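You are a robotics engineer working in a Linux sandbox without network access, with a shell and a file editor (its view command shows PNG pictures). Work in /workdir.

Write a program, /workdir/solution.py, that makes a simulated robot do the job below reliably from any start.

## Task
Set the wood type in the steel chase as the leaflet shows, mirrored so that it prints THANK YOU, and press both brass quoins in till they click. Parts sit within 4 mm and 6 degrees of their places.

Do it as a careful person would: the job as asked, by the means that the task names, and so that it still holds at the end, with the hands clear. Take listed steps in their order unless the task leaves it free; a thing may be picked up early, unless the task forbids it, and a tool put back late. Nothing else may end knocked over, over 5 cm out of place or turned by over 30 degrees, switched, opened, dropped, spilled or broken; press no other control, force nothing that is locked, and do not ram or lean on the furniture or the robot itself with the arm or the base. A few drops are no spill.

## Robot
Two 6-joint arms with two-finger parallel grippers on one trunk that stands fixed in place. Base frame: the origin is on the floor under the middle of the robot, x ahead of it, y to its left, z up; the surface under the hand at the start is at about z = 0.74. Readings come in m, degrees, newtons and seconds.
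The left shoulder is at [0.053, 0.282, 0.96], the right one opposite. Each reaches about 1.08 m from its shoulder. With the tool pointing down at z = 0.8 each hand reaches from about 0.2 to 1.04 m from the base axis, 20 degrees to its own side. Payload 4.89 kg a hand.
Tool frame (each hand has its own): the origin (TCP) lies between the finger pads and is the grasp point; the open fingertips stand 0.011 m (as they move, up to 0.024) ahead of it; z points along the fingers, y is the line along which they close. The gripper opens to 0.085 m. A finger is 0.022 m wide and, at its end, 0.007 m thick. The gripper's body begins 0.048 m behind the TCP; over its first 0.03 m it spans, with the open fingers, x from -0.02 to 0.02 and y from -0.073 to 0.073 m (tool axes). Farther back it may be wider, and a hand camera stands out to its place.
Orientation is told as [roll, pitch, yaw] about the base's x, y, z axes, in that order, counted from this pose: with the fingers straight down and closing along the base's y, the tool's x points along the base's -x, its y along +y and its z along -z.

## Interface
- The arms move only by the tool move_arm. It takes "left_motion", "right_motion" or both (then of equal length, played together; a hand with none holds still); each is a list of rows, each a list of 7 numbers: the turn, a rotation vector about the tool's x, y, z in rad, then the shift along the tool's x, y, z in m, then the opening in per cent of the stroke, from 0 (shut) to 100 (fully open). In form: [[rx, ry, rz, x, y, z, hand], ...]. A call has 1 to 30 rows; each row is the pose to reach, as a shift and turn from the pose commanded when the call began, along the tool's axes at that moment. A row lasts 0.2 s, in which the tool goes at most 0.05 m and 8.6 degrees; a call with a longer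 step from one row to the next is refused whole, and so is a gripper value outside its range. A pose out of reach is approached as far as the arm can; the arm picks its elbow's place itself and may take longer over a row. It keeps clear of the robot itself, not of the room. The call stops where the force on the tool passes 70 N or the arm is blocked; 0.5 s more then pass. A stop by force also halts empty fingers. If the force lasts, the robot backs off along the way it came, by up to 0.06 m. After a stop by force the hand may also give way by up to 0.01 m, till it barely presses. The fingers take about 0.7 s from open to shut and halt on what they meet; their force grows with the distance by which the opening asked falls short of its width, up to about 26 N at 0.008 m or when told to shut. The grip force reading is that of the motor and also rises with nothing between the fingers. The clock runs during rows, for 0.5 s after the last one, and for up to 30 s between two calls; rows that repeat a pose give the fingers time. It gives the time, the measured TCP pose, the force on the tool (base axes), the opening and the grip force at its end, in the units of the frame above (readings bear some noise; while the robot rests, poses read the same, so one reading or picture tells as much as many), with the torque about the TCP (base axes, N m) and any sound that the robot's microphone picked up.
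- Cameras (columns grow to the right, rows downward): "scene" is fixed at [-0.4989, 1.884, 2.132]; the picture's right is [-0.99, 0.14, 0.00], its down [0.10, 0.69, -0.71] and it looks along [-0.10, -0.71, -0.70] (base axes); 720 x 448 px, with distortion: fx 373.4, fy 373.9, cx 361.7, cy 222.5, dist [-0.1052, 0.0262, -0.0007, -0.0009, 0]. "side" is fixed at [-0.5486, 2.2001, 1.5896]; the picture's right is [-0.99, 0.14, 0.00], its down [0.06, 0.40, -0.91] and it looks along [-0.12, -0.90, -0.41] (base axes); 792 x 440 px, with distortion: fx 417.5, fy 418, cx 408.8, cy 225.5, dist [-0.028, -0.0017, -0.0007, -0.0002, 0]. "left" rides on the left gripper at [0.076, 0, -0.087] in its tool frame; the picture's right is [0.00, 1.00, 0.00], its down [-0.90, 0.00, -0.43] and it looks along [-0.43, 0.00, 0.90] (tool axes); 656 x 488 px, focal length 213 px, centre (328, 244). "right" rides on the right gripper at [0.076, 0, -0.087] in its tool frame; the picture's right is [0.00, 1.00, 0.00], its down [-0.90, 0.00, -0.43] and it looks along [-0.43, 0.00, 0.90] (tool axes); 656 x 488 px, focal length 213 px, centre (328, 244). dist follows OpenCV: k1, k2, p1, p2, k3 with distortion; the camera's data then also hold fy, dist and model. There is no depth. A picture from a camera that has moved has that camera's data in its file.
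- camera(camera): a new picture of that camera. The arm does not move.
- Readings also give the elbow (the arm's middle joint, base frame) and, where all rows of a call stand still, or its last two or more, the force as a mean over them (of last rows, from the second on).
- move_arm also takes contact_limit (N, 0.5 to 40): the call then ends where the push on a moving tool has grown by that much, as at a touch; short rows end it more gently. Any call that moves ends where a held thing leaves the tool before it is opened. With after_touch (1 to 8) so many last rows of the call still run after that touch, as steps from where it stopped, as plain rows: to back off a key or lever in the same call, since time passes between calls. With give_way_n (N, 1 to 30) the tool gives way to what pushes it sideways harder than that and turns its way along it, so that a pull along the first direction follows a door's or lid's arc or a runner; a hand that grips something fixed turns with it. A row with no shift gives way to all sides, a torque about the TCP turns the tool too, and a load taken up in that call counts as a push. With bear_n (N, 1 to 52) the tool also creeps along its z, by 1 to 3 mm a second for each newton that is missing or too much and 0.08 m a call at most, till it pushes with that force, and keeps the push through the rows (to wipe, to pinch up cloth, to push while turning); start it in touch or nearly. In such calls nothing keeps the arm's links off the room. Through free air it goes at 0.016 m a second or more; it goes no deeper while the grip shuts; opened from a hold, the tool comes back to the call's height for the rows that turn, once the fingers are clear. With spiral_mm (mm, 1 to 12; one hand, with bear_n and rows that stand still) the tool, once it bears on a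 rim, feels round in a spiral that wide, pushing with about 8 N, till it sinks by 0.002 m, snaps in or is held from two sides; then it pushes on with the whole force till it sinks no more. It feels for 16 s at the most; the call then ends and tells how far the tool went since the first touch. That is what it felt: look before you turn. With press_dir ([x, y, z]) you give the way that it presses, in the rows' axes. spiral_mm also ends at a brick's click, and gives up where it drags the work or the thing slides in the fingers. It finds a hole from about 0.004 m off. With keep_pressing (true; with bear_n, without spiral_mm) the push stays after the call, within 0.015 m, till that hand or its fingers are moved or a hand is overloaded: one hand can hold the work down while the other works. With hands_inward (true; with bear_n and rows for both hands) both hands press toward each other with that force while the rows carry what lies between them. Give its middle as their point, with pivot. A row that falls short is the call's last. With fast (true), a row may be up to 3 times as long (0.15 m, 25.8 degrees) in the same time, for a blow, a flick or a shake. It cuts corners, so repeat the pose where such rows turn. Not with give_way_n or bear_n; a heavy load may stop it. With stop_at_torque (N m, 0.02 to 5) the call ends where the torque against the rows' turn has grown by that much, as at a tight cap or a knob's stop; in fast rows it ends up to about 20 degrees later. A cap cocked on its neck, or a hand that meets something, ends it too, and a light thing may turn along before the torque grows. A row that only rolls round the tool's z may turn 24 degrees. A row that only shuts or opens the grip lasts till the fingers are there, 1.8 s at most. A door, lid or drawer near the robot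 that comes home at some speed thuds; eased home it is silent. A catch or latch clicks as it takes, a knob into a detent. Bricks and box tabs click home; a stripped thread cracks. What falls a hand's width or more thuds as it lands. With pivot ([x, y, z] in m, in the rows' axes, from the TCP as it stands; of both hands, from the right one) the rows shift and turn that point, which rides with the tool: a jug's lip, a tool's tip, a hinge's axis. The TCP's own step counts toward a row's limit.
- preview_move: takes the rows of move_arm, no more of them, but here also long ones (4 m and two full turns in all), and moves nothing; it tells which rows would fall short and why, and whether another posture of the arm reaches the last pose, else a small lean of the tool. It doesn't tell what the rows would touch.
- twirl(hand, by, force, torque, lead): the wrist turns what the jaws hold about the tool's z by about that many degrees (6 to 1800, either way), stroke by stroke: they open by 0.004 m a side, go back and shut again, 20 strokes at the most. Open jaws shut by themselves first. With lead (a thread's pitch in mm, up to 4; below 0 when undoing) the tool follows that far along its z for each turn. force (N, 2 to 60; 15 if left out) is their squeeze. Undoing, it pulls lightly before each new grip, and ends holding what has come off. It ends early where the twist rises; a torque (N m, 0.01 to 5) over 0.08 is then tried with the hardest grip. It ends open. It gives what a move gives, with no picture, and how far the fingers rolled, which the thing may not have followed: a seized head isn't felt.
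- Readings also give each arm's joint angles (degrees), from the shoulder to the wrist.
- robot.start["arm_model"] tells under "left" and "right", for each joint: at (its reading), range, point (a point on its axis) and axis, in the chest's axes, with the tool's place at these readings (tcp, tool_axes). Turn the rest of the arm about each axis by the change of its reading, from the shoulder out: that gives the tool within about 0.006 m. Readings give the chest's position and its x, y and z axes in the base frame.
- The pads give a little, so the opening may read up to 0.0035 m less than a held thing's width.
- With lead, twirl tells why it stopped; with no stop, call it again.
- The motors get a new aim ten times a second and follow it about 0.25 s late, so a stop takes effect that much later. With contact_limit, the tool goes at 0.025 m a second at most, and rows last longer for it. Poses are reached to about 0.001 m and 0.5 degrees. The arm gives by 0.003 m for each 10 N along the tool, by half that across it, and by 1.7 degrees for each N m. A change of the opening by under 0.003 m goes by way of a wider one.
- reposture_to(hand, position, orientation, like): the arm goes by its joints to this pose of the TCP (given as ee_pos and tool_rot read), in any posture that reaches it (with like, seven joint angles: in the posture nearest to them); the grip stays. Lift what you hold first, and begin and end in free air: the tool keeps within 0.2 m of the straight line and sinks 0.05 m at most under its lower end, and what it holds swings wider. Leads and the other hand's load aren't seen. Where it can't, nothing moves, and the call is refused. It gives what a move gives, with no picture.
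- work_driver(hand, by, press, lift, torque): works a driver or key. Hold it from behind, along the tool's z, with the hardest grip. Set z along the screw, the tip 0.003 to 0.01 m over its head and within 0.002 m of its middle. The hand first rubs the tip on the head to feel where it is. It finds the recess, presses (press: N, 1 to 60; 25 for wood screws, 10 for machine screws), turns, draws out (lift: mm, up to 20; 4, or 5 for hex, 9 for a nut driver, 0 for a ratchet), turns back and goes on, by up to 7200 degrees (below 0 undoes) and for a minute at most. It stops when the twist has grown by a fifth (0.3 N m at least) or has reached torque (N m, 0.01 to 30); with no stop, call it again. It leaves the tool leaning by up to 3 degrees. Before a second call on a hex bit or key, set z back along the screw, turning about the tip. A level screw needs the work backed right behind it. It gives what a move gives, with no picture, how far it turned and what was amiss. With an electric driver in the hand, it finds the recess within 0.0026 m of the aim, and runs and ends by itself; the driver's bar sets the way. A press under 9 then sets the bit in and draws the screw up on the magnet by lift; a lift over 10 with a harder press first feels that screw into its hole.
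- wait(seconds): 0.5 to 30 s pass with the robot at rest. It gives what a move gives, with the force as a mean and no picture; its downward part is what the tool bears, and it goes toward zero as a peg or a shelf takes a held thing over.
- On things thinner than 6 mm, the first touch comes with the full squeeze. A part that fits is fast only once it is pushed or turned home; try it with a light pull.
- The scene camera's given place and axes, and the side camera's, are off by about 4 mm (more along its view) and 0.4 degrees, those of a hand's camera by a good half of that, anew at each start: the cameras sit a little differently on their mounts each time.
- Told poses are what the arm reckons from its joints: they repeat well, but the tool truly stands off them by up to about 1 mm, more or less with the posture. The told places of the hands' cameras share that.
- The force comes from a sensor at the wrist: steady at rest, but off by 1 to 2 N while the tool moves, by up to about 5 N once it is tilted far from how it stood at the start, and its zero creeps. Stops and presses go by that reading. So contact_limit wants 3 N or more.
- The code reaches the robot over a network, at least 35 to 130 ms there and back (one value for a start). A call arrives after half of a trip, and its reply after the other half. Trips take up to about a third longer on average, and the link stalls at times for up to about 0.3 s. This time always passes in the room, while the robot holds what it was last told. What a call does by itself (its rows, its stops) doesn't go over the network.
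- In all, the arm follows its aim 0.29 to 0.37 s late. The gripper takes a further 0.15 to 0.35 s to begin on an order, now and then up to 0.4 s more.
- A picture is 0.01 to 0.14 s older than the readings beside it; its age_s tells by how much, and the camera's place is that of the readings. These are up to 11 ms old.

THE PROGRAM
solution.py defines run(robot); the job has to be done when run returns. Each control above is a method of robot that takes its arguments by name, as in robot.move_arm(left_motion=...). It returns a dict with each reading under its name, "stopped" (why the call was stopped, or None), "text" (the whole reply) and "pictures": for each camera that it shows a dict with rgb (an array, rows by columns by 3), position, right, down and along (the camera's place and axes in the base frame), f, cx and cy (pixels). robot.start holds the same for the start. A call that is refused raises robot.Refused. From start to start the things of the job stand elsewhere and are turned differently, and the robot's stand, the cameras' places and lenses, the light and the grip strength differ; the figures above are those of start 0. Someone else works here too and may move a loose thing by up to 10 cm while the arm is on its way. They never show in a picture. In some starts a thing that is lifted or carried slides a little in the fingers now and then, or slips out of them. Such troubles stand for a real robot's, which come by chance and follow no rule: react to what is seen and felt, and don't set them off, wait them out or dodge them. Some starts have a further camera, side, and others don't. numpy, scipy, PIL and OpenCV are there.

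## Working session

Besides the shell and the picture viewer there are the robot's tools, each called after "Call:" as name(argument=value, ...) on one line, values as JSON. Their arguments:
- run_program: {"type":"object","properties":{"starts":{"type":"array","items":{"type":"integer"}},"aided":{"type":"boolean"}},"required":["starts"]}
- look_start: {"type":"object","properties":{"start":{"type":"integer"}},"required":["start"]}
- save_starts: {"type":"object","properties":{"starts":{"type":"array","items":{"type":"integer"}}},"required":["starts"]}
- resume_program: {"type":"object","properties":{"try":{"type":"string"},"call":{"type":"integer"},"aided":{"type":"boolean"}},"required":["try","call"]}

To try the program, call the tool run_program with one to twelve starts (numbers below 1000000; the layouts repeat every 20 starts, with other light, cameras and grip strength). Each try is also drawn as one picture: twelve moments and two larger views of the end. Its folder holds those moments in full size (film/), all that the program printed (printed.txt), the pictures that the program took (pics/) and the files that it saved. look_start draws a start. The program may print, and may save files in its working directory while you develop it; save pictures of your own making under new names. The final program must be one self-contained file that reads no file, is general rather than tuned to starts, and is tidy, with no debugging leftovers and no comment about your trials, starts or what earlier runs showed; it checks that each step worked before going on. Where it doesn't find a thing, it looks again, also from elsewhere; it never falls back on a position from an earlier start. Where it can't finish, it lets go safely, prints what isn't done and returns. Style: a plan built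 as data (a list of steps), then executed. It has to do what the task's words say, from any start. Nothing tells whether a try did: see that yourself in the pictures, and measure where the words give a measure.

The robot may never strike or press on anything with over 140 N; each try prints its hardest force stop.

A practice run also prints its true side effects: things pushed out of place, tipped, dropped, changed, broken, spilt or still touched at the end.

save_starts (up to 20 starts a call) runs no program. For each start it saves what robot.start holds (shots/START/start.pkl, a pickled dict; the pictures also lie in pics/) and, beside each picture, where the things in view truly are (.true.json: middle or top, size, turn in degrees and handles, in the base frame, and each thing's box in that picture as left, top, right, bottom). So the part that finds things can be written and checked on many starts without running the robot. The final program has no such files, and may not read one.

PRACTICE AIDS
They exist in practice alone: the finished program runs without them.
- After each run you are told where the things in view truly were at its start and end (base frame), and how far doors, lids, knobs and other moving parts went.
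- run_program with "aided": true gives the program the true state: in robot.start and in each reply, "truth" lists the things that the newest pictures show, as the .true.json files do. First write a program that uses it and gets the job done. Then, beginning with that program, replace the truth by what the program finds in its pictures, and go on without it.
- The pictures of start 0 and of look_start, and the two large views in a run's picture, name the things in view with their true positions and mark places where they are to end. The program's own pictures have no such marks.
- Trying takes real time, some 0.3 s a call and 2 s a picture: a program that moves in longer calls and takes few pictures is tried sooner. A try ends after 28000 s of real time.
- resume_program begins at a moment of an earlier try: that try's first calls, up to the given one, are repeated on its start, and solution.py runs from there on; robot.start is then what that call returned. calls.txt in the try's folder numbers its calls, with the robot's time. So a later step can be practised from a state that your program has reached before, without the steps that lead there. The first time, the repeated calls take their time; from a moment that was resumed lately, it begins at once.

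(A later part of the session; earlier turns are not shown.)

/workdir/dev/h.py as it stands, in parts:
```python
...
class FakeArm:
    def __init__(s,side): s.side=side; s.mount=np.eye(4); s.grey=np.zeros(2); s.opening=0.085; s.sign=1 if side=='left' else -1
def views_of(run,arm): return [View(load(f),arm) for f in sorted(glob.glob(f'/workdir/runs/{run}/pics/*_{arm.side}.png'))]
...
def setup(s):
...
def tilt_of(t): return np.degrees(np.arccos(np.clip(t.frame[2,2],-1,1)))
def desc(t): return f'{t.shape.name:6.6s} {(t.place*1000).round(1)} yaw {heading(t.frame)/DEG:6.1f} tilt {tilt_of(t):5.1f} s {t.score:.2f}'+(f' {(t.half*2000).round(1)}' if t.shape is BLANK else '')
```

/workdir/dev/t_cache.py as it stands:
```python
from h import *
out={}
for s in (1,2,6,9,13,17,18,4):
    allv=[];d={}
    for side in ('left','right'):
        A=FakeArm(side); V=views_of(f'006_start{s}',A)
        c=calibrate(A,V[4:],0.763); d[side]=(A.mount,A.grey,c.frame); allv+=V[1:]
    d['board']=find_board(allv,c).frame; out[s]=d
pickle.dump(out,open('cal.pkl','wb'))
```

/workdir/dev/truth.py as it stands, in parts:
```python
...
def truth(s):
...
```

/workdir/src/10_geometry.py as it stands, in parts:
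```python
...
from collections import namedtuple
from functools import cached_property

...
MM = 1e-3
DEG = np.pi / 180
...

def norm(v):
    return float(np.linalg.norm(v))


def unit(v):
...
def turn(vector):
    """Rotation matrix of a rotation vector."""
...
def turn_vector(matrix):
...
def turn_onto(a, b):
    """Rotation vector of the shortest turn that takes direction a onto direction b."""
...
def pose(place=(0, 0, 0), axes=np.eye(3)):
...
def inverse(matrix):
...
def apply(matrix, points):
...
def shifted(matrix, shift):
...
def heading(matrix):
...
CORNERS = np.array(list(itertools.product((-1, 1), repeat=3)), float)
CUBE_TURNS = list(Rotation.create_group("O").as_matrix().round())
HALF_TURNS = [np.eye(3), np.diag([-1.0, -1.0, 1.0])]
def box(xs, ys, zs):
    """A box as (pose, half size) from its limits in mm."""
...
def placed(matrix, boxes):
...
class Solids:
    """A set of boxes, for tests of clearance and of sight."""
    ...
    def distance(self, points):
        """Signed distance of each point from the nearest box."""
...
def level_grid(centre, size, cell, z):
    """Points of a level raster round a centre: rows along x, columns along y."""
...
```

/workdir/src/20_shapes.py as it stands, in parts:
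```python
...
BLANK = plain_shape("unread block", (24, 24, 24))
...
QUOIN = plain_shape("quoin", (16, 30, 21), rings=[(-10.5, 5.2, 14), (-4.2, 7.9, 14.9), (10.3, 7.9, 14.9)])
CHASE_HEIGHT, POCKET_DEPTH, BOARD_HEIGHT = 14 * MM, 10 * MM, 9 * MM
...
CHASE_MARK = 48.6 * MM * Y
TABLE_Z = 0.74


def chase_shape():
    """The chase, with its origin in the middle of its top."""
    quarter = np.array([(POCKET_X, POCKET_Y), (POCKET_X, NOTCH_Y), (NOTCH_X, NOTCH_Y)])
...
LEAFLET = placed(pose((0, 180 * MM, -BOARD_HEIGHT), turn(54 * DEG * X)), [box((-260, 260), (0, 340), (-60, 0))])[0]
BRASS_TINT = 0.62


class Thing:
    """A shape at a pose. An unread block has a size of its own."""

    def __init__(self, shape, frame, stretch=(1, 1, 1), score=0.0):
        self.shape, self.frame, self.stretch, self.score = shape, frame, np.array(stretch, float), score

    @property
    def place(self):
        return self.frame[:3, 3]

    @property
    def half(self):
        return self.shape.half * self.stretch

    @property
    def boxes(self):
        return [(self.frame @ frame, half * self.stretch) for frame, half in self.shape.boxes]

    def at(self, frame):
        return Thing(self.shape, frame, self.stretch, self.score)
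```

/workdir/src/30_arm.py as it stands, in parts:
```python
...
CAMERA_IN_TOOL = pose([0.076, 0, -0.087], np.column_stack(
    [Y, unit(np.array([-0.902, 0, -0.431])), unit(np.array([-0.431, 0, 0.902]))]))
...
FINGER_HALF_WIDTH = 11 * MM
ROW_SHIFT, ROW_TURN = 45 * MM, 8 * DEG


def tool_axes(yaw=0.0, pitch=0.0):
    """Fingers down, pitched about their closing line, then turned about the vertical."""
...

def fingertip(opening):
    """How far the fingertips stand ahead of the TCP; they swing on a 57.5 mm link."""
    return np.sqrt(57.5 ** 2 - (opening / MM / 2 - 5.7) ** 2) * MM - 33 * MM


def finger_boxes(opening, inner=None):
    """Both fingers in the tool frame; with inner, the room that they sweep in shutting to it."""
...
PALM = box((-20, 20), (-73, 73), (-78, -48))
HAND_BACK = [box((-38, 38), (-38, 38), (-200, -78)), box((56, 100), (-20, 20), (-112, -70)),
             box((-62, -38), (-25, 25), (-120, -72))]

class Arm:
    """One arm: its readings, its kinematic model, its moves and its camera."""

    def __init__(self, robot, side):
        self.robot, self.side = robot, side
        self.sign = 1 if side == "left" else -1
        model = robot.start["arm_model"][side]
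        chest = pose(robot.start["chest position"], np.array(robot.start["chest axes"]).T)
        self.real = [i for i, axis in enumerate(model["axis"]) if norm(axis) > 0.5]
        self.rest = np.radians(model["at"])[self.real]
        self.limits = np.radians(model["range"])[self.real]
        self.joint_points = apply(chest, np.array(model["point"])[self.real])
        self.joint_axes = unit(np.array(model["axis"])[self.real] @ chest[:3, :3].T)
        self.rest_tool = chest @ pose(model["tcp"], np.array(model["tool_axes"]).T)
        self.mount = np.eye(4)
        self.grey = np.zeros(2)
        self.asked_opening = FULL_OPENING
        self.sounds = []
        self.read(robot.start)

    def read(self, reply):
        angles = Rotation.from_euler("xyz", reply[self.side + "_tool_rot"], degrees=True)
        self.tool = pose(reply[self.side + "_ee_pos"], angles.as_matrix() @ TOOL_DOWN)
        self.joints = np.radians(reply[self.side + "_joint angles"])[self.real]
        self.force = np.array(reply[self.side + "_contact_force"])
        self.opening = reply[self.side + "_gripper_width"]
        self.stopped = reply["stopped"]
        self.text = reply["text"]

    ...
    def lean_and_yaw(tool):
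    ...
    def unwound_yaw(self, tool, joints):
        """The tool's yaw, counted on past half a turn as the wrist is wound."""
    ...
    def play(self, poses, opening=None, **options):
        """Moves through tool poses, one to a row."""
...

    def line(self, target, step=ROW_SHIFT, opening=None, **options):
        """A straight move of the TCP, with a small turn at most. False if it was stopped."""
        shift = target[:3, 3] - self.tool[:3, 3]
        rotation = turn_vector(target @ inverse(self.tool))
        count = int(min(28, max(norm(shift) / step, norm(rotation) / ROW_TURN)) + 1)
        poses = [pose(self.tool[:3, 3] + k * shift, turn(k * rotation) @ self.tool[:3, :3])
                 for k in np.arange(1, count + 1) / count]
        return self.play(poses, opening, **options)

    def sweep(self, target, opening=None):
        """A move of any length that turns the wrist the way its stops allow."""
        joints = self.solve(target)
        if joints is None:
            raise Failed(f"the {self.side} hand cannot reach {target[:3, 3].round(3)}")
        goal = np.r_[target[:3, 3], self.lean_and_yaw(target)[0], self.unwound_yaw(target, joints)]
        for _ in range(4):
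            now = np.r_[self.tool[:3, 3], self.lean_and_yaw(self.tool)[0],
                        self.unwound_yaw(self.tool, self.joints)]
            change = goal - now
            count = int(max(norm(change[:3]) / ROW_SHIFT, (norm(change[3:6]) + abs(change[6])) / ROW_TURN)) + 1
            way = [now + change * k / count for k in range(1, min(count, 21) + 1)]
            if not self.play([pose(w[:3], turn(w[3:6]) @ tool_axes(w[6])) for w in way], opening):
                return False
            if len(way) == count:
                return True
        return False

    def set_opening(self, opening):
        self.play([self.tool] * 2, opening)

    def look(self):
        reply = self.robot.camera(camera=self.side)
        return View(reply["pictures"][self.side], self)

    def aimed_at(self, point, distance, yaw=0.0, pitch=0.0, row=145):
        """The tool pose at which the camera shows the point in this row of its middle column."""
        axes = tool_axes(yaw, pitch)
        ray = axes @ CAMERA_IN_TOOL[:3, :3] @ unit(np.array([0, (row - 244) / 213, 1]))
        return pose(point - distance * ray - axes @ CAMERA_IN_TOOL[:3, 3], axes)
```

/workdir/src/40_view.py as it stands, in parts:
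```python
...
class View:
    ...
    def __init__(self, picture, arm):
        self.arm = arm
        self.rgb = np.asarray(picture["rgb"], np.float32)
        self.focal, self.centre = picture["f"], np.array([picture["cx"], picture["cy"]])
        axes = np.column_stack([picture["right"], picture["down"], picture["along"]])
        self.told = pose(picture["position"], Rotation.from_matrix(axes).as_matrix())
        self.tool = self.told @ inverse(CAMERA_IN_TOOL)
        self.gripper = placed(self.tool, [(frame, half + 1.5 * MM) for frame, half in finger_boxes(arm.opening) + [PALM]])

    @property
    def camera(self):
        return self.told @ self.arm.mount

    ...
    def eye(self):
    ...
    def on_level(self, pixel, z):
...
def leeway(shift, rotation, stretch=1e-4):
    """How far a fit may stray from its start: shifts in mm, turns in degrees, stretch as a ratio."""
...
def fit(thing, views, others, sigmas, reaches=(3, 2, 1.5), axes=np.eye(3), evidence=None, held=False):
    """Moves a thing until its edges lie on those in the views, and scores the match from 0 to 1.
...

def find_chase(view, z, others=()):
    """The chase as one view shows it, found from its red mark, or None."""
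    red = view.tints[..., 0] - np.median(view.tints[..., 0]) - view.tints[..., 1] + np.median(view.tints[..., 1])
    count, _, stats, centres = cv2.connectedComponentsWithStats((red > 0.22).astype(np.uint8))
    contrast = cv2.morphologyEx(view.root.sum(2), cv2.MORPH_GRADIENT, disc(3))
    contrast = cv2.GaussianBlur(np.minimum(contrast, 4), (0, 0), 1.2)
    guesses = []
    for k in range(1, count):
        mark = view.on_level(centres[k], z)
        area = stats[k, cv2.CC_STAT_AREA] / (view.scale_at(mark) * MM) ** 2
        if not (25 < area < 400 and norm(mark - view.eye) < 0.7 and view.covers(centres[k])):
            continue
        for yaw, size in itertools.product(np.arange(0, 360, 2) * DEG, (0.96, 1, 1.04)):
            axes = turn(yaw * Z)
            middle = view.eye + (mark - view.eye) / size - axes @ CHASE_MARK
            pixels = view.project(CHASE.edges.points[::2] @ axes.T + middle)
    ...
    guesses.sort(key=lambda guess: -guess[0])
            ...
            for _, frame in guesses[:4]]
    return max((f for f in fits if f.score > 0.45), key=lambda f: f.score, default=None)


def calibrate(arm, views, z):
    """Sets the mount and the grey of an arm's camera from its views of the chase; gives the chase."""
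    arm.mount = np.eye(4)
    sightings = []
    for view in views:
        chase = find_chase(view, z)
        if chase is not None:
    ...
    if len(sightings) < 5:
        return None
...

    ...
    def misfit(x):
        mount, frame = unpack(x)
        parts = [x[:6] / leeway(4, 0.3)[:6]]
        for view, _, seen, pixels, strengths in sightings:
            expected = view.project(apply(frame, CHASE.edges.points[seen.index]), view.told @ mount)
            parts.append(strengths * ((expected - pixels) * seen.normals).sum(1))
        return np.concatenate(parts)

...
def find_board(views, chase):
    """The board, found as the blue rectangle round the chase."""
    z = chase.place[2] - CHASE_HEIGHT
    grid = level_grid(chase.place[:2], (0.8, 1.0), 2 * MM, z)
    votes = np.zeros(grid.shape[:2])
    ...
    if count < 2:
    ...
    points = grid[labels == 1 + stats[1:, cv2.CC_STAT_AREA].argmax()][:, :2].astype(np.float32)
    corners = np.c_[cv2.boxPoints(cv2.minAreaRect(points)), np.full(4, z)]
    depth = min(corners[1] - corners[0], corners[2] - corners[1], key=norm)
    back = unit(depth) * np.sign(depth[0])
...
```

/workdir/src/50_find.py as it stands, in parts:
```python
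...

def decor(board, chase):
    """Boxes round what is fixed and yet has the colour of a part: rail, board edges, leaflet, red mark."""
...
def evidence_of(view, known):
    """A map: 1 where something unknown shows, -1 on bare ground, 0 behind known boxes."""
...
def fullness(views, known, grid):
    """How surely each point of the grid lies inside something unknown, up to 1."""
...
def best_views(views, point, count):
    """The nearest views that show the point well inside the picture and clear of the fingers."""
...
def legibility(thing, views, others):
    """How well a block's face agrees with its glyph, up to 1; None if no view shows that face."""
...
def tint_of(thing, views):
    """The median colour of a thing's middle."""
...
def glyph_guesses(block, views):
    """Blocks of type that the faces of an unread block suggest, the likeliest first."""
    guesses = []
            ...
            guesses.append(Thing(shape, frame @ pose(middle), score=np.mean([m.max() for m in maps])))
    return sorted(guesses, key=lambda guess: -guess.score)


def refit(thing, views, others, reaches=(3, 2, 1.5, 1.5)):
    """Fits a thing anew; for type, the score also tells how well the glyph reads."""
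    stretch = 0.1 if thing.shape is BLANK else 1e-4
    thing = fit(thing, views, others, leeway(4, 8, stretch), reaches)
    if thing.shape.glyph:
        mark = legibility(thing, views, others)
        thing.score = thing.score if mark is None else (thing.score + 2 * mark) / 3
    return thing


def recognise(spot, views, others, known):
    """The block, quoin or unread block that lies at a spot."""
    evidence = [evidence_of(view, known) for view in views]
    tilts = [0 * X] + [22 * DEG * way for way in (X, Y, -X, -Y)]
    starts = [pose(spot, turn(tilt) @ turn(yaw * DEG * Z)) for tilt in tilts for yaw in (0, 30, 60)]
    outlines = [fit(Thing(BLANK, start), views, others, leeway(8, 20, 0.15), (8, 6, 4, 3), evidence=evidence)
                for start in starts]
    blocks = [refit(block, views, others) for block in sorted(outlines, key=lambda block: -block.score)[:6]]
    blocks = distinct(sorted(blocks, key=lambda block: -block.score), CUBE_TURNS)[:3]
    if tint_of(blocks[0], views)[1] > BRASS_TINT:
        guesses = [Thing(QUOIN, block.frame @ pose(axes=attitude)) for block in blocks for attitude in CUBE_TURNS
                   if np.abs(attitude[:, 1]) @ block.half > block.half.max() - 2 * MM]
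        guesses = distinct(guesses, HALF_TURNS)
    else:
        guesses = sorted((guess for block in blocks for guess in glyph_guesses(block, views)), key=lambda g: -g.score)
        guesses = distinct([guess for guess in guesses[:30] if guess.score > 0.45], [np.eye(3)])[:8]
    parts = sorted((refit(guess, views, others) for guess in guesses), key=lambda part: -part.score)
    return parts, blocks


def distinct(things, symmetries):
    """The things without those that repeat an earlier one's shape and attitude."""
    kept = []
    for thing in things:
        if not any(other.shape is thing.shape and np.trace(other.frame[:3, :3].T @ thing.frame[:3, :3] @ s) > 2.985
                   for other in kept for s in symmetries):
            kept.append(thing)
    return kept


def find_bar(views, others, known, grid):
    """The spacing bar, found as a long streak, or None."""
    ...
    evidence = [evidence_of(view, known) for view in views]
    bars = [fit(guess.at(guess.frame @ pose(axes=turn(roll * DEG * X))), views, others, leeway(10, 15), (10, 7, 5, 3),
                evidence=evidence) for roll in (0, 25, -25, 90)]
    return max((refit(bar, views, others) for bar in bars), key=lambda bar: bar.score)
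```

View /workdir/dev/m.png

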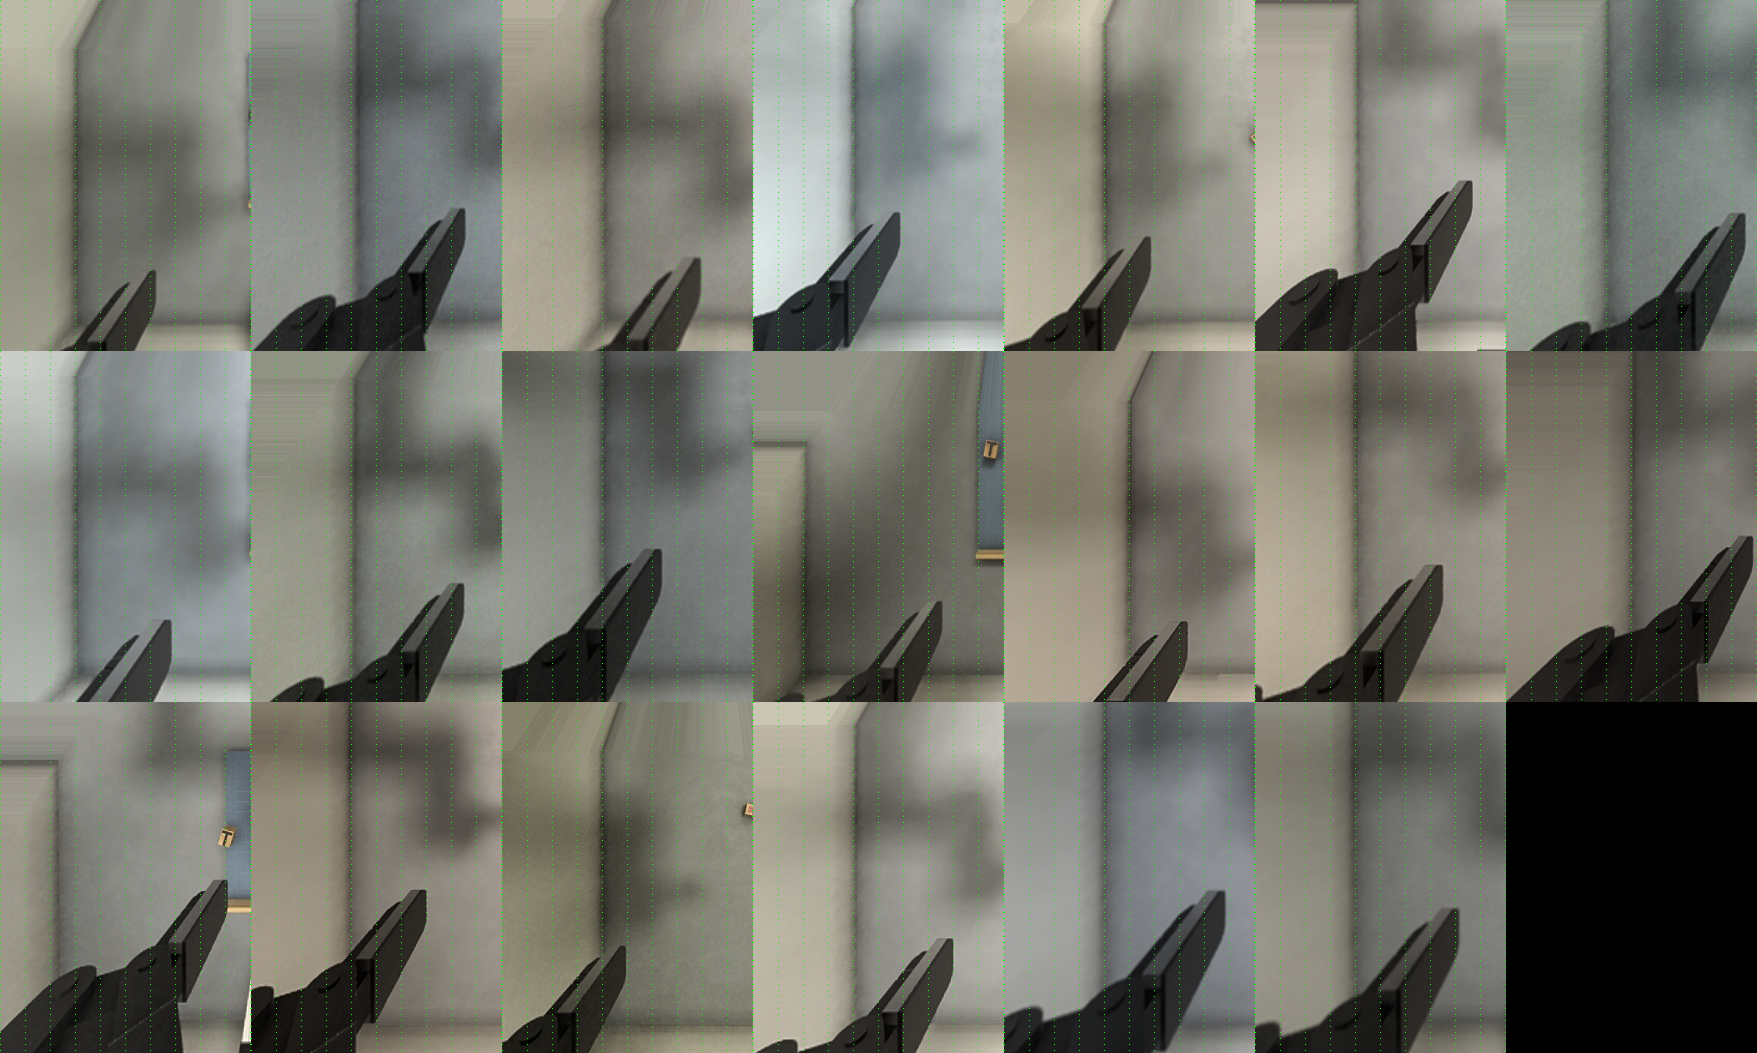

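```bash
cd /workdir; python3 - <<'E'
p='src/20_shapes.py'; s=open(p).read()
s=s.replace('''BRASS_TINT = 0.62
''','''TABLE = box((-900, 900), (-500, 500), (-60, -9))
SIDE_WALL = box((640, 900), (-900, 900), (0, 1500))
''')
s=s.replace('''TABLE_Z = 0.74
''','''TABLE_Z = 0.74
BOARD_Z = TABLE_Z + BOARD_HEIGHT
CHASE_Z = BOARD_Z + CHASE_HEIGHT
FLOOR_Z = CHASE_Z - POCKET_DEPTH
''')
a=s.index('class Thing')
s=s[:a]+'''class Thing:
    """A shape at a pose. An unread block has a size of its own."""

    def __init__(self, shape, frame, stretch=(1, 1, 1), score=0.0, sure=False):
        self.shape, self.frame, self.stretch = shape, frame, np.array(stretch, float)
        self.score, self.sure = score, sure

    @property
    def place(self):
        return self.frame[:3, 3]

    @property
    def half(self):
        return self.shape.half * self.stretch

    @property
    def boxes(self):
        return [(self.frame @ frame, half * self.stretch) for frame, half in self.shape.boxes]

    @property
    def corners(self):
        frame, half = self.boxes[0]
        return apply(frame, CORNERS * half)

    def at(self, frame):
        return Thing(self.shape, frame, self.stretch, self.score, self.sure)

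    def turned(self, axes):
        """The thing turned about its middle, in its own axes."""
        return self.at(self.frame @ pose(axes=axes))


def boxes_of(things):
    return [part for thing in things for part in thing.boxes]
'''
open(p,'w').write(s)

p='src/30_arm.py'; s=open(p).read()
s=s.replace('''        self.grey = np.zeros(2)
''','''        self.grey = np.zeros(2)
        self.lift = 0.0
''')
s=s.replace('''pose(reply[self.side + "_ee_pos"], angles''','''pose(reply[self.side + "_ee_pos"] + self.lift * Z, angles''')
s=s.replace('''        self.sounds = []
''','')
s=s.replace('''class Arm:
    """One arm: its readings, its kinematic model, its moves and its camera."""
''','''def skin(boxes, spacing):
    """Points all over the surfaces of boxes."""
    clouds = []
    for frame, half in boxes:
        ticks = [np.linspace(-1, 1, int(2 * h / spacing) + 2) for h in half]
        grid = np.stack(np.meshgrid(*ticks), axis=-1).reshape(-1, 3)
        clouds.append(apply(frame, grid[np.abs(grid).max(1) == 1] * half))
    return np.vstack(clouds)


@lru_cache(maxsize=None)
def hand_skin(opening_mm, inner_mm):
    """Points on the hand, in the tool frame, while it shuts from one opening to the other."""
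    fingers = finger_boxes(opening_mm * MM, inner_mm * MM)
    return np.vstack([skin(fingers[::3], 4 * MM), skin(fingers[1::3], 8 * MM),
                      skin(fingers[2::3] + [PALM], 15 * MM), skin(HAND_BACK, 25 * MM)])


def backed_off(tool, distance):
    return tool @ pose(-distance * Z)


class Arm:
    """One arm: its readings, its kinematic model, its moves and its camera.

    mount, grey and lift are what calibration adds: the camera's offset from its told place,
    its colour cast, and the correction of the told height.
    """
''')
a=s.index('    def line(self'); b=s.index('    def set_opening')
s=s[:a]+'''    def line(self, target, step=ROW_SHIFT, opening=None, **options):
        """A straight move with a small turn at most, in the motors' whole steps. False if it was stopped."""
        shift = np.round((target[:3, 3] - self.tool[:3, 3]) / AIM_SHIFT) * AIM_SHIFT
        rotation = np.round(turn_vector(target @ inverse(self.tool)) / AIM_TURN) * AIM_TURN
        count = int(min(28, max(norm(shift) / step, norm(rotation) / ROW_TURN)) + 1)
        poses = [pose(self.tool[:3, 3] + k * shift, turn(k * rotation) @ self.tool[:3, :3])
                 for k in np.arange(1, count + 1) / count]
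        return self.play(poses, opening, **options)

    def settle(self, target):
        """Goes to a nearby pose as exactly as the arm can."""
        for _ in range(3):
            error = target[:3, 3] - self.tool[:3, 3], turn_vector(target @ inverse(self.tool))
            if np.abs(error[0]).max() < 0.6 * AIM_SHIFT and np.abs(error[1]).max() < 0.7 * AIM_TURN:
                break
            self.line(target)

    def way_to(self, target, joints, start_height, end_height):
        """Poses that rise to one height, cross to the other and sink to the target, within the wrist's stops."""
        ends = [np.r_[tool[:3, 3], self.lean_and_yaw(tool)[0], self.unwound_yaw(tool, angles)]
                for tool, angles in ((self.tool, self.joints), (target, joints))]
        stations = np.array(ends)[[0, 0, 1, 1]]
        stations[1:3, 2] = np.maximum(stations[1:3, 2], (start_height, end_height))
        way = []
        for a, b in zip(stations, stations[1:]):
            change = b - a
            count = np.ceil(max(norm(change[:3]) / ROW_SHIFT, (norm(change[3:6]) + abs(change[6])) / ROW_TURN))
            way += [a + change * k / count for k in np.arange(count) + 1]
        return [pose(w[:3], turn(w[3:6]) @ tool_axes(w[6])) for w in way]

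    def follow(self, way, opening=None):
        """Plays a way of any length. False if it was stopped."""
        return all(self.play(way[k:k + 20], opening) for k in range(0, len(way), 20))

'''+s[b:]
s=s.replace('''    def set_opening(self, opening):
        self.play([self.tool] * 2, opening)
''','''    def set_opening(self, opening):
        self.play([self.tool] * 3, opening)
''')
s=s.replace('''ROW_SHIFT, ROW_TURN = 45 * MM, 8 * DEG
''','''ROW_SHIFT, ROW_TURN = 40 * MM, 7.5 * DEG
AIM_SHIFT, AIM_TURN = MM, 0.5 * DEG
''')
a=s.index('    def aimed_at')
body=s[a:]
s=s[:a].rstrip('\n')+'\n'
s=s.replace('''def fingertip(opening):''','''def aimed_at(point, distance, yaw=0.0, pitch=0.0, row=145):
    """The tool pose at which the camera shows the point in this row of its middle column."""
    axes = tool_axes(yaw, pitch)
    ray = axes @ CAMERA_IN_TOOL[:3, :3] @ unit(np.array([0, (row - 244) / 213, 1]))
    return pose(point - distance * ray - axes @ CAMERA_IN_TOOL[:3, 3], axes)


def fingertip(opening):''')
open(p,'w').write(s)

p='src/10_geometry.py'; s=open(p).read()
s=s.replace("from functools import cached_property","from functools import cached_property, lru_cache")
open(p,'w').write(s)

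p='src/40_view.py'; s=open(p).read()
s=s.replace('''        self.tool = self.told @ inverse(CAMERA_IN_TOOL)
        self.gripper = placed(self.tool, [(frame, half + 1.5 * MM) for frame, half in finger_boxes(arm.opening) + [PALM]])
''','''        hand = [(frame, half + 1.5 * MM) for frame, half in finger_boxes(arm.opening) + [PALM]]
        self.gripper = placed(self.told @ inverse(CAMERA_IN_TOOL), hand)
''')
s=s.replace("return self.told @ self.arm.mount","return shifted(self.told, self.arm.lift * Z) @ self.arm.mount")
s=s.replace('''def find_chase(view, z, others=()):''','''def find_chase(view, others=()):''')
s=s.replace("mark = view.on_level(centres[k], z)","mark = view.on_level(centres[k], CHASE_Z)")
s=s.replace('''    return max((f for f in fits if f.score > 0.45), key=lambda f: f.score, default=None)''',
'''    fits = [chase for chase in fits if chase.score > 0.45 and abs(chase.place[2] - CHASE_Z) < 20 * MM]
    return max(fits, key=lambda chase: chase.score, default=None)''')
s=s.replace('''def calibrate(arm, views, z):
    """Sets the mount and the grey of an arm's camera from its views of the chase; gives the chase."""
    arm.mount = np.eye(4)
    sightings = []
    for view in views:
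        chase = find_chase(view, z)''','''def calibrate(arm, views, doubt):
    """Sets the mount and the grey of an arm's camera from its views of the chase; gives the chase.

    doubt is how far the chase's height may be from CHASE_Z.
    """
    sightings = []
    for view in views:
        chase = find_chase(view)''')
s=s.replace('''        parts = [x[:6] / leeway(4, 0.3)[:6]]''','''        parts = [x[:6] / leeway(4, 0.3)[:6], np.full(100, (frame[2, 3] - CHASE_Z) / doubt / 10)]''')
s=s.replace('''CHASE.edges.points[seen.index]), view.told @ mount)''','''CHASE.edges.points[seen.index]),
                                    shifted(view.told, arm.lift * Z) @ mount)''')
s=s.replace('''    z = chase.place[2] - CHASE_HEIGHT
    grid = level_grid(chase.place[:2], (0.8, 1.0), 2 * MM, z)''','''    grid = level_grid(chase.place[:2], (0.8, 1.0), 2 * MM, BOARD_Z)''').replace("np.full(4, z)]\n    depth","np.full(4, BOARD_Z)]\n    depth")
open(p,'w').write(s)

p='src/50_find.py'; s=open(p).read()
a=s.index('def refit'); b=s.index('def find_bar')
s=s[:a]+'''def refit(thing, views, others, reaches=(3, 2, 1.5, 1.5)):
    """Fits a thing anew; for type, the score also tells how well the glyph reads."""
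    stretch = 0.1 if thing.shape is BLANK else 1e-4
    thing = fit(thing, views, others, leeway(4, 8, stretch), reaches)
    if thing.shape.glyph:
        mark = legibility(thing, views, others)
        thing.score = thing.score if mark is None else (thing.score + mark) / 2
    return thing


def levelled(thing, views, others):
    """A thing that lies all but flat, fitted again as lying flat on what is under it."""
    upward = thing.frame[2, :3]
    axis = np.abs(upward).argmax()
    if norm(np.delete(upward * thing.half, axis), 1) > 1.5 * MM:
        return thing
    flat = thing.at(pose(thing.place, turn(turn_onto(thing.frame[:3, axis] * np.sign(upward[axis]), Z))
                         @ thing.frame[:3, :3]))
    gaps = np.array([TABLE_Z, BOARD_Z, FLOOR_Z]) - flat.corners[:, 2].min()
    gap = gaps[np.abs(gaps).argmin()]
    resting = abs(gap) < 2 * MM and thing.shape is not BLANK
    flat = flat.at(shifted(flat.frame, resting * gap * Z))
    flat = fit(flat, views, others, leeway((2, 2, 0.1 if resting else 2), (0.01, 0.01, 3)), (1.5, 1.5))
    return thing.at(flat.frame)


def distinct(things, symmetries):
    """The things without those that repeat an earlier one's shape and attitude."""
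    kept = []
    for thing in things:
        if not any(other.shape is thing.shape and np.trace(other.frame[:3, :3].T @ thing.frame[:3, :3] @ s) > 2.97
                   for other in kept for s in symmetries[:None if thing.shape.either_way else 1]):
            kept.append(thing)
    return kept


def ranked(things):
    return sorted(things, key=lambda thing: -thing.score)


def recognise(spot, views, others, known):
    """The type, quoin or unread block at a spot. It is sure if no other reading comes near."""
    evidence = [evidence_of(view, known) for view in views]
    tilts = [0 * X] + [22 * DEG * way for way in (X, Y, -X, -Y)]
    starts = [pose(spot, turn(tilt) @ turn(yaw * DEG * Z)) for tilt in tilts for yaw in (0, 30, 60)]
    outlines = [fit(Thing(BLANK, start), views, others, leeway(8, 20, 0.15), (8, 6, 4, 3), evidence=evidence)
                for start in starts]
    blocks = distinct(ranked(refit(block, views, others) for block in ranked(outlines)[:6]), CUBE_TURNS)[:3]
    if tint_of(blocks[0], views)[1] > BRASS_TINT:
        guesses = [Thing(QUOIN, block.frame).turned(attitude) for block in blocks for attitude in CUBE_TURNS
                   if np.abs(attitude[:, 1]) @ block.half > block.half.max() - 2 * MM]
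        guesses = distinct(guesses, HALF_TURNS)
    else:
        guesses = ranked(guess for block in blocks for guess in glyph_guesses(block, views))
        guesses = distinct([guess for guess in guesses[:30] if guess.score > 0.45], HALF_TURNS)[:7]
    parts = distinct(ranked(refit(guess, views, others) for guess in guesses), HALF_TURNS)
    if not parts or not matches(parts[0]) or parts[0].score < blocks[0].score - 0.15:
        return levelled(blocks[0], views, others)
    parts[0].sure = parts[0].score - max((part.score for part in parts[1:]), default=0) > 0.08
    return levelled(parts[0], views, others)


def matches(thing):
    """Whether a fit is good enough to be believed."""
    return thing.score > (0.64 if thing.shape.glyph else 0.45)


'''+s[b:]
s=s.replace('''    return max((refit(bar, views, others) for bar in bars), key=lambda bar: bar.score)
''','''    bar = ranked(refit(bar, views, others) for bar in bars)[0]
    bar.sure = True
    return levelled(bar, views, others) if matches(bar) else None
''')
s=s.replace("guess.at(guess.frame @ pose(axes=turn(roll * DEG * X)))","guess.turned(turn(roll * DEG * X))")
s=s.replace("return sorted(guesses, key=lambda guess: -guess.score)","return guesses").replace(", the likeliest first","")
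s=s.replace('''def decor(''','''BRASS_TINT = 0.45


def decor(''')
open(p,'w').write(s)
p='src/10_geometry.py'; s=open(p).read()
s=s.replace('''def norm(v):
    return float(np.linalg.norm(v))''','''def norm(v, order=2):
    return float(np.linalg.norm(v, order))''')
open(p,'w').write(s)
p='dev/h.py'; s=open(p).read()
s=s.replace("s.opening=0.085;","s.opening=0.085; s.lift=0;")
open(p,'w').write(s)
E
cd dev; sed -i 's/calibrate(A,V\[4:\],0.763)/calibrate(A,V[4:],0.0003)/' t_cache.py; python3 t_cache.py
cat > t_rec.py <<'E'
from h import *
def nearest(s,p):
    t=min(truth(s),key=lambda t:norm(np.array(t['centre'])-p)); return t
for s in map(int,sys.argv[1:]):
    V,c,b=setup(s); t0=time.time()
    known=decor(b,c); others=c.boxes+b.boxes[1:]
    g=level_grid((0.51,c.place[1]),(0.45,0.9),2*MM,0.755)
    bar=find_bar(V,others,known,g); t=nearest(s,bar.place); print(s,desc(bar),'|',t['centre'],t['yaw'],t['tilt'],round(time.time()-t0,1))
    known=known+bar.boxes; others=others+bar.boxes
    f=cv2.GaussianBlur(fullness(V,known,g),(0,0),2.5)
    while f.max()>0.25:
        k=np.unravel_index(f.argmax(),f.shape); spot=g[k]; m=f.max(); t0=time.time()
        vs=best_views(V,spot,6)
        best=recognise(spot,vs,others,known)
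        t=nearest(s,spot); cen=best.place+(best.frame[:3,2]*0.0015 if best.shape.glyph else 0)
        ok=best.sure and best.shape.name.lower() in t['name'].split() and norm(cen-t['centre'])<0.002 and abs(tilt_of(best)-t['tilt'])<2.5 and (t['tilt']>80 or abs((heading(best.frame)/DEG-t['yaw']+2)%(180 if best.shape.either_way else 360)-2)<2)
        print(f'{m:.2f} {len(vs)}',desc(best),best.sure,'|',t['name'][:8],((cen-t['centre'])*1000).round(1),t['yaw'],t['tilt'],tint_of(best,vs)) if not ok or best.score<0.72 else print(best.shape.name,round(best.score,2),end='; ')
        f[(Solids(best.boxes).distance(g.reshape(-1,3)).reshape(f.shape)<0.006)|(np.linalg.norm(g-spot,axis=2)<0.012)]=0
        known=known+best.boxes; others=others+best.boxes
    print()
E
(python3 t_rec.py 1 17 6 2 > o1.txt &  python3 t_rec.py 9 13 18 4 > o2.txt; wait); cat o1.txt o2.txt
```

```text
1 bar    [702.9 -55.4 757.9] yaw   80.4 tilt   0.0 s 0.82 | [0.703, -0.055, 0.758] -100.0 0 4.5
K 0.81; A 0.81; N 0.79; flower 0.84; 0.96 5 unread [415.4 -75.9 750.2] yaw    3.0 tilt   0.0 s 0.74 [20.6 30.3 19.7] False | flower t [1.4 0.1 0.2] 27.0 90 [0.13 0.28]
E 0.81; T 0.86; L 0.81; U 0.81; Y 0.81; 0.92 5 H      [ 486.5 -315.4  754.2] yaw   51.9 tilt  16.8 s 0.84 False | letter h [-0.5 -0.8 -0.4] 52.0 18 [0.21 0.35]
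O 0.79; 0.91 6 quoin  [ 618.1 -332.7  747.9] yaw  114.5 tilt  90.0 s 0.68 True | brass qu [-0.9 -0.7 -0.1] 66.0 90 [0.25 0.79]
0.88 6 quoin  [ 553.9 -118.1  759.5] yaw -113.9 tilt   0.0 s 0.64 True | brass qu [-0.1 -0.1  0.5] -113.0 0 [0.24 0.76]

17 bar    [430.4 229.2 755.9] yaw   23.5 tilt   5.7 s 0.78 | [0.429, 0.23, 0.756] 24.0 6 2.4
T 0.86; U 0.83; N 0.78; E 0.83; L 0.84; 0.93 6 H      [ 620.2 -314.5  755.1] yaw   38.7 tilt  16.2 s 0.86 False | letter h [ 1.2  0.1 -0.4] 39.0 17 [0.19 0.36]
quoin 0.83; flower 0.91; A 0.8; Y 0.86; O 0.84; K 0.84; 0.87 6 unread [429.8 -58.5 749.7] yaw  -13.3 tilt   0.0 s 0.79 [20.7 29.8 20.5] False | flower t [ 1.8 -0.5 -0.3] -13.0 90 [-0.    0.14]
0.83 6 quoin  [631.9  90.6 759.5] yaw -162.1 tilt   0.0 s 0.71 True | brass qu [ 0.9 -0.4  0.5] -162.0 0 [0.08 0.49]
O 0.82; 
6 bar    [505.5 228.3 758. ] yaw   81.5 tilt   0.0 s 0.72 | [0.505, 0.228, 0.758] 82.0 0 2.2
O 0.88; 0.96 6 unread [419.9  -8.3 752.6] yaw    0.6 tilt   0.0 s 0.79 [20.7 30.1 26. ] False | letter a [ 1.9 -0.3 -0.4] 28.0 90 [0.15 0.28]
flower 0.88; E 0.83; L 0.79; flower 0.84; U 0.87; Y 0.82; N 0.81; K 0.82; 0.88 6 quoin  [640.4  20.1 759.5] yaw  179.9 tilt   0.0 s 0.69 True | brass qu [0.4 0.1 0.5] -179.0 0 [0.15 0.65]
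T 0.87; 0.85 5 H      [ 475.6 -292.5  759. ] yaw  142.0 tilt   0.0 s 0.85 False | letter h [ 0.6 -0.5 -0.5] 142.0 0 [0.18 0.25]
quoin 0.8; 0.38 6 unread [409.4  -7.1 753.8] yaw   40.9 tilt  17.4 s 0.40 [18.9 24.3 21. ] False | letter a [-8.6  0.9  0.8] 28.0 90 [0.14 0.26]

2 bar    [598.6 303.6 757.6] yaw   18.6 tilt  14.1 s 0.72 | [0.6, 0.304, 0.757] 19.0 15 3.5
Y 0.79; A 0.84; T 0.85; K 0.82; O 0.78; N 0.77; E 0.82; 0.95 6 H      [ 721.5 -125.8  759. ] yaw  103.6 tilt   0.0 s 0.80 False | letter h [-1.5 -0.8 -0.5] 104.0 0 [0.19 0.32]
L 0.78; U 0.81; flower 0.84; flower 0.79; 0.86 2 quoin  [ 434.7 -306.   752.4] yaw -165.8 tilt   8.7 s 0.75 False | brass qu [-2.3  1.   2.4] 13.0 0 [0.22 0.76]
0.82 6 quoin  [713.3 289.4 759.5] yaw  146.7 tilt   0.0 s 0.67 True | brass qu [-0.7 -0.6  0.5] 146.0 0 [0.17 0.69]
0.38 6 unread [705.8 -14.8 751.3] yaw   28.0 tilt  12.3 s 0.59 [19.6 19.8 21.5] False | letter a [ 5.8 -0.8 -9.7] 90.0 0 [0.14 0.26]
0.33 6 unread [735.1 293.9 758.9] yaw   -5.9 tilt   0.0 s 0.31 [23.1 12.  18.7] False | brass qu [21.1  3.9 -0.1] 146.0 0 [0.11 0.19]

9 bar    [711.5  23.4 758. ] yaw   84.0 tilt   0.0 s 0.73 | [0.711, 0.022, 0.758] -96.0 0 3.7
0.96 6 A      [673.3 219.3 759.1] yaw -114.9 tilt   0.0 s 0.70 True | letter a [-0.7  1.3 -0.4] -114.0 0 [0.16 0.27]
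0.95 6 E      [ 659.9 -224.5  758.9] yaw   86.4 tilt   0.0 s 0.80 True | flower t [23.9 68.5 -0.6] 94.0 0 [0.14 0.24]
L 0.78; U 0.87; flower 0.88; 0.93 3 unread [ 428.4 -164.7  751.4] yaw   12.5 tilt   0.0 s 0.86 [20.7 30.2 21.8] False | letter t [1.4 0.3 0.4] -168.0 90 [0.15 0.32]
Y 0.76; 0.92 5 O      [334.3 138.8 749.9] yaw   -4.4 tilt   0.0 s 0.70 True | letter o [ 0.3  0.8 -0.6] -4.0 0 [0.14 0.25]
0.91 4 unread [ 510.2 -329.2  752.5] yaw   70.7 tilt   0.0 s 0.83 [20.6 30.1 24.4] False | letter h [1.2 1.8 0.5] 71.0 90 [0.2  0.36]
K 0.75; quoin 0.76; N 0.75; flower 0.85; 0.81 6 quoin  [466.9 141.9 759.5] yaw  161.4 tilt   0.0 s 0.64 True | brass qu [-0.1  0.9  0.5] -18.0 0 [0.2  0.68]
0.31 6 unread [737.2  71.1 758.4] yaw   67.2 tilt  18.1 s 0.34 [24.1 24.  24.3] False | spacing  [26.2 49.1  0.4] -96.0 0 [0.19 0.33]

13 bar    [697.1  54.  757.9] yaw   93.0 tilt   0.0 s 0.66 | [0.697, 0.055, 0.758] -87.0 0 2.5
A 0.79; T 0.79; K 0.75; O 0.84; Y 0.84; E 0.81; flower 0.85; L 0.76; flower 0.82; 0.93 5 unread [575.8 377.2 751.8] yaw   69.0 tilt   0.0 s 0.73 [20.3 30.  23.4] False | letter n [-0.2 -1.8 -0.2] -57.0 90 [0.17 0.33]
quoin 0.73; U 0.86; 0.92 4 unread [ 475.6 -276.   752.7] yaw   72.4 tilt   0.0 s 0.85 [20.  30.1 25.3] False | letter h [0.6 0.  0.7] 21.0 90 [0.21 0.36]
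0.90 6 quoin  [ 589.9 -168.9  759.5] yaw   90.3 tilt   0.0 s 0.72 True | brass qu [-0.1 -0.9  0.5] 90.0 0 [0.2  0.71]
0.29 6 unread [703.2 -77.4 751.9] yaw   64.6 tilt  26.8 s 0.44 [23.4 17.5 22.3] False | flower t [ 3.2 -5.4 -9.1] -56.0 0 [0.2  0.32]

18 bar    [680.5 -35.7 758.1] yaw   49.8 tilt   0.0 s 0.68 | [0.68, -0.037, 0.758] -130.0 0 3.7
A 0.82; T 0.81; K 0.76; E 0.76; L 0.8; 0.94 6 H      [ 630.7 -316.7  752.8] yaw  -16.1 tilt  18.5 s 0.77 False | letter h [ 0.5  1.8 -1.7] -16.0 19 [0.22 0.36]
flower 0.8; U 0.79; 0.92 4 unread [ 459.5 -321.8  749.8] yaw   21.7 tilt   0.0 s 0.72 [30.2 20.4 20.1] False | flower t [-0.5  3.2 -0.2] -108.0 90 [0.19 0.34]
O 0.84; Y 0.94; N 0.88; 0.89 5 quoin  [360.9  76.8 750.4] yaw -113.5 tilt   0.0 s 0.68 True | brass qu [-0.1  0.8  0.4] 66.0 0 [0.2  0.49]
0.86 6 quoin  [585.  117.9 759.5] yaw -159.7 tilt   0.0 s 0.69 True | brass qu [-0.   0.9  0.5] 20.0 0 [0.23 0.73]

4 bar    [697.6   4.3 757.9] yaw   92.9 tilt   0.0 s 0.79 | [0.697, 0.005, 0.758] -87.0 0 2.4
A 0.85; 0.96 6 E      [ 659.7 -225.2  758.8] yaw   86.1 tilt   0.0 s 0.81 True | brass qu [  5.7 -50.2   1.3] -81.0 0 [0.12 0.23]
N 0.81; Y 0.88; L 0.84; O 0.8; 0.93 6 flower [ 718.4 -156.4  759. ] yaw   49.9 tilt   0.0 s 0.82 False | flower t [ 0.4 -0.4 -0.5] 49.0 0 [0.22 0.28]
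K 0.84; 0.92 6 H      [ 621.7 -338.6  749.9] yaw   40.9 tilt   0.0 s 0.79 False | letter h [ 0.7 -0.6 -0.6] 41.0 0 [0.19 0.3 ]
U 0.85; 0.89 6 quoin  [ 654.7 -174.9  759.4] yaw   99.6 tilt   0.0 s 0.67 True | brass qu [0.7 0.1 0.4] -81.0 0 [0.17 0.68]
T 0.84; 0.86 6 quoin  [ 560.3 -267.2  759.4] yaw  123.0 tilt   0.0 s 0.69 True | brass qu [ 0.3 -0.2  0.4] -57.0 0 [0.13 0.62]
flower 0.87; 0.46 6 unread [ 724.3 -160.2  758.6] yaw   60.4 tilt  10.2 s 0.46 [18.7 21.8 21.7] False | flower t [ 6.3 -4.2 -2.4] 49.0 0 [0.53 0.2 ]
```

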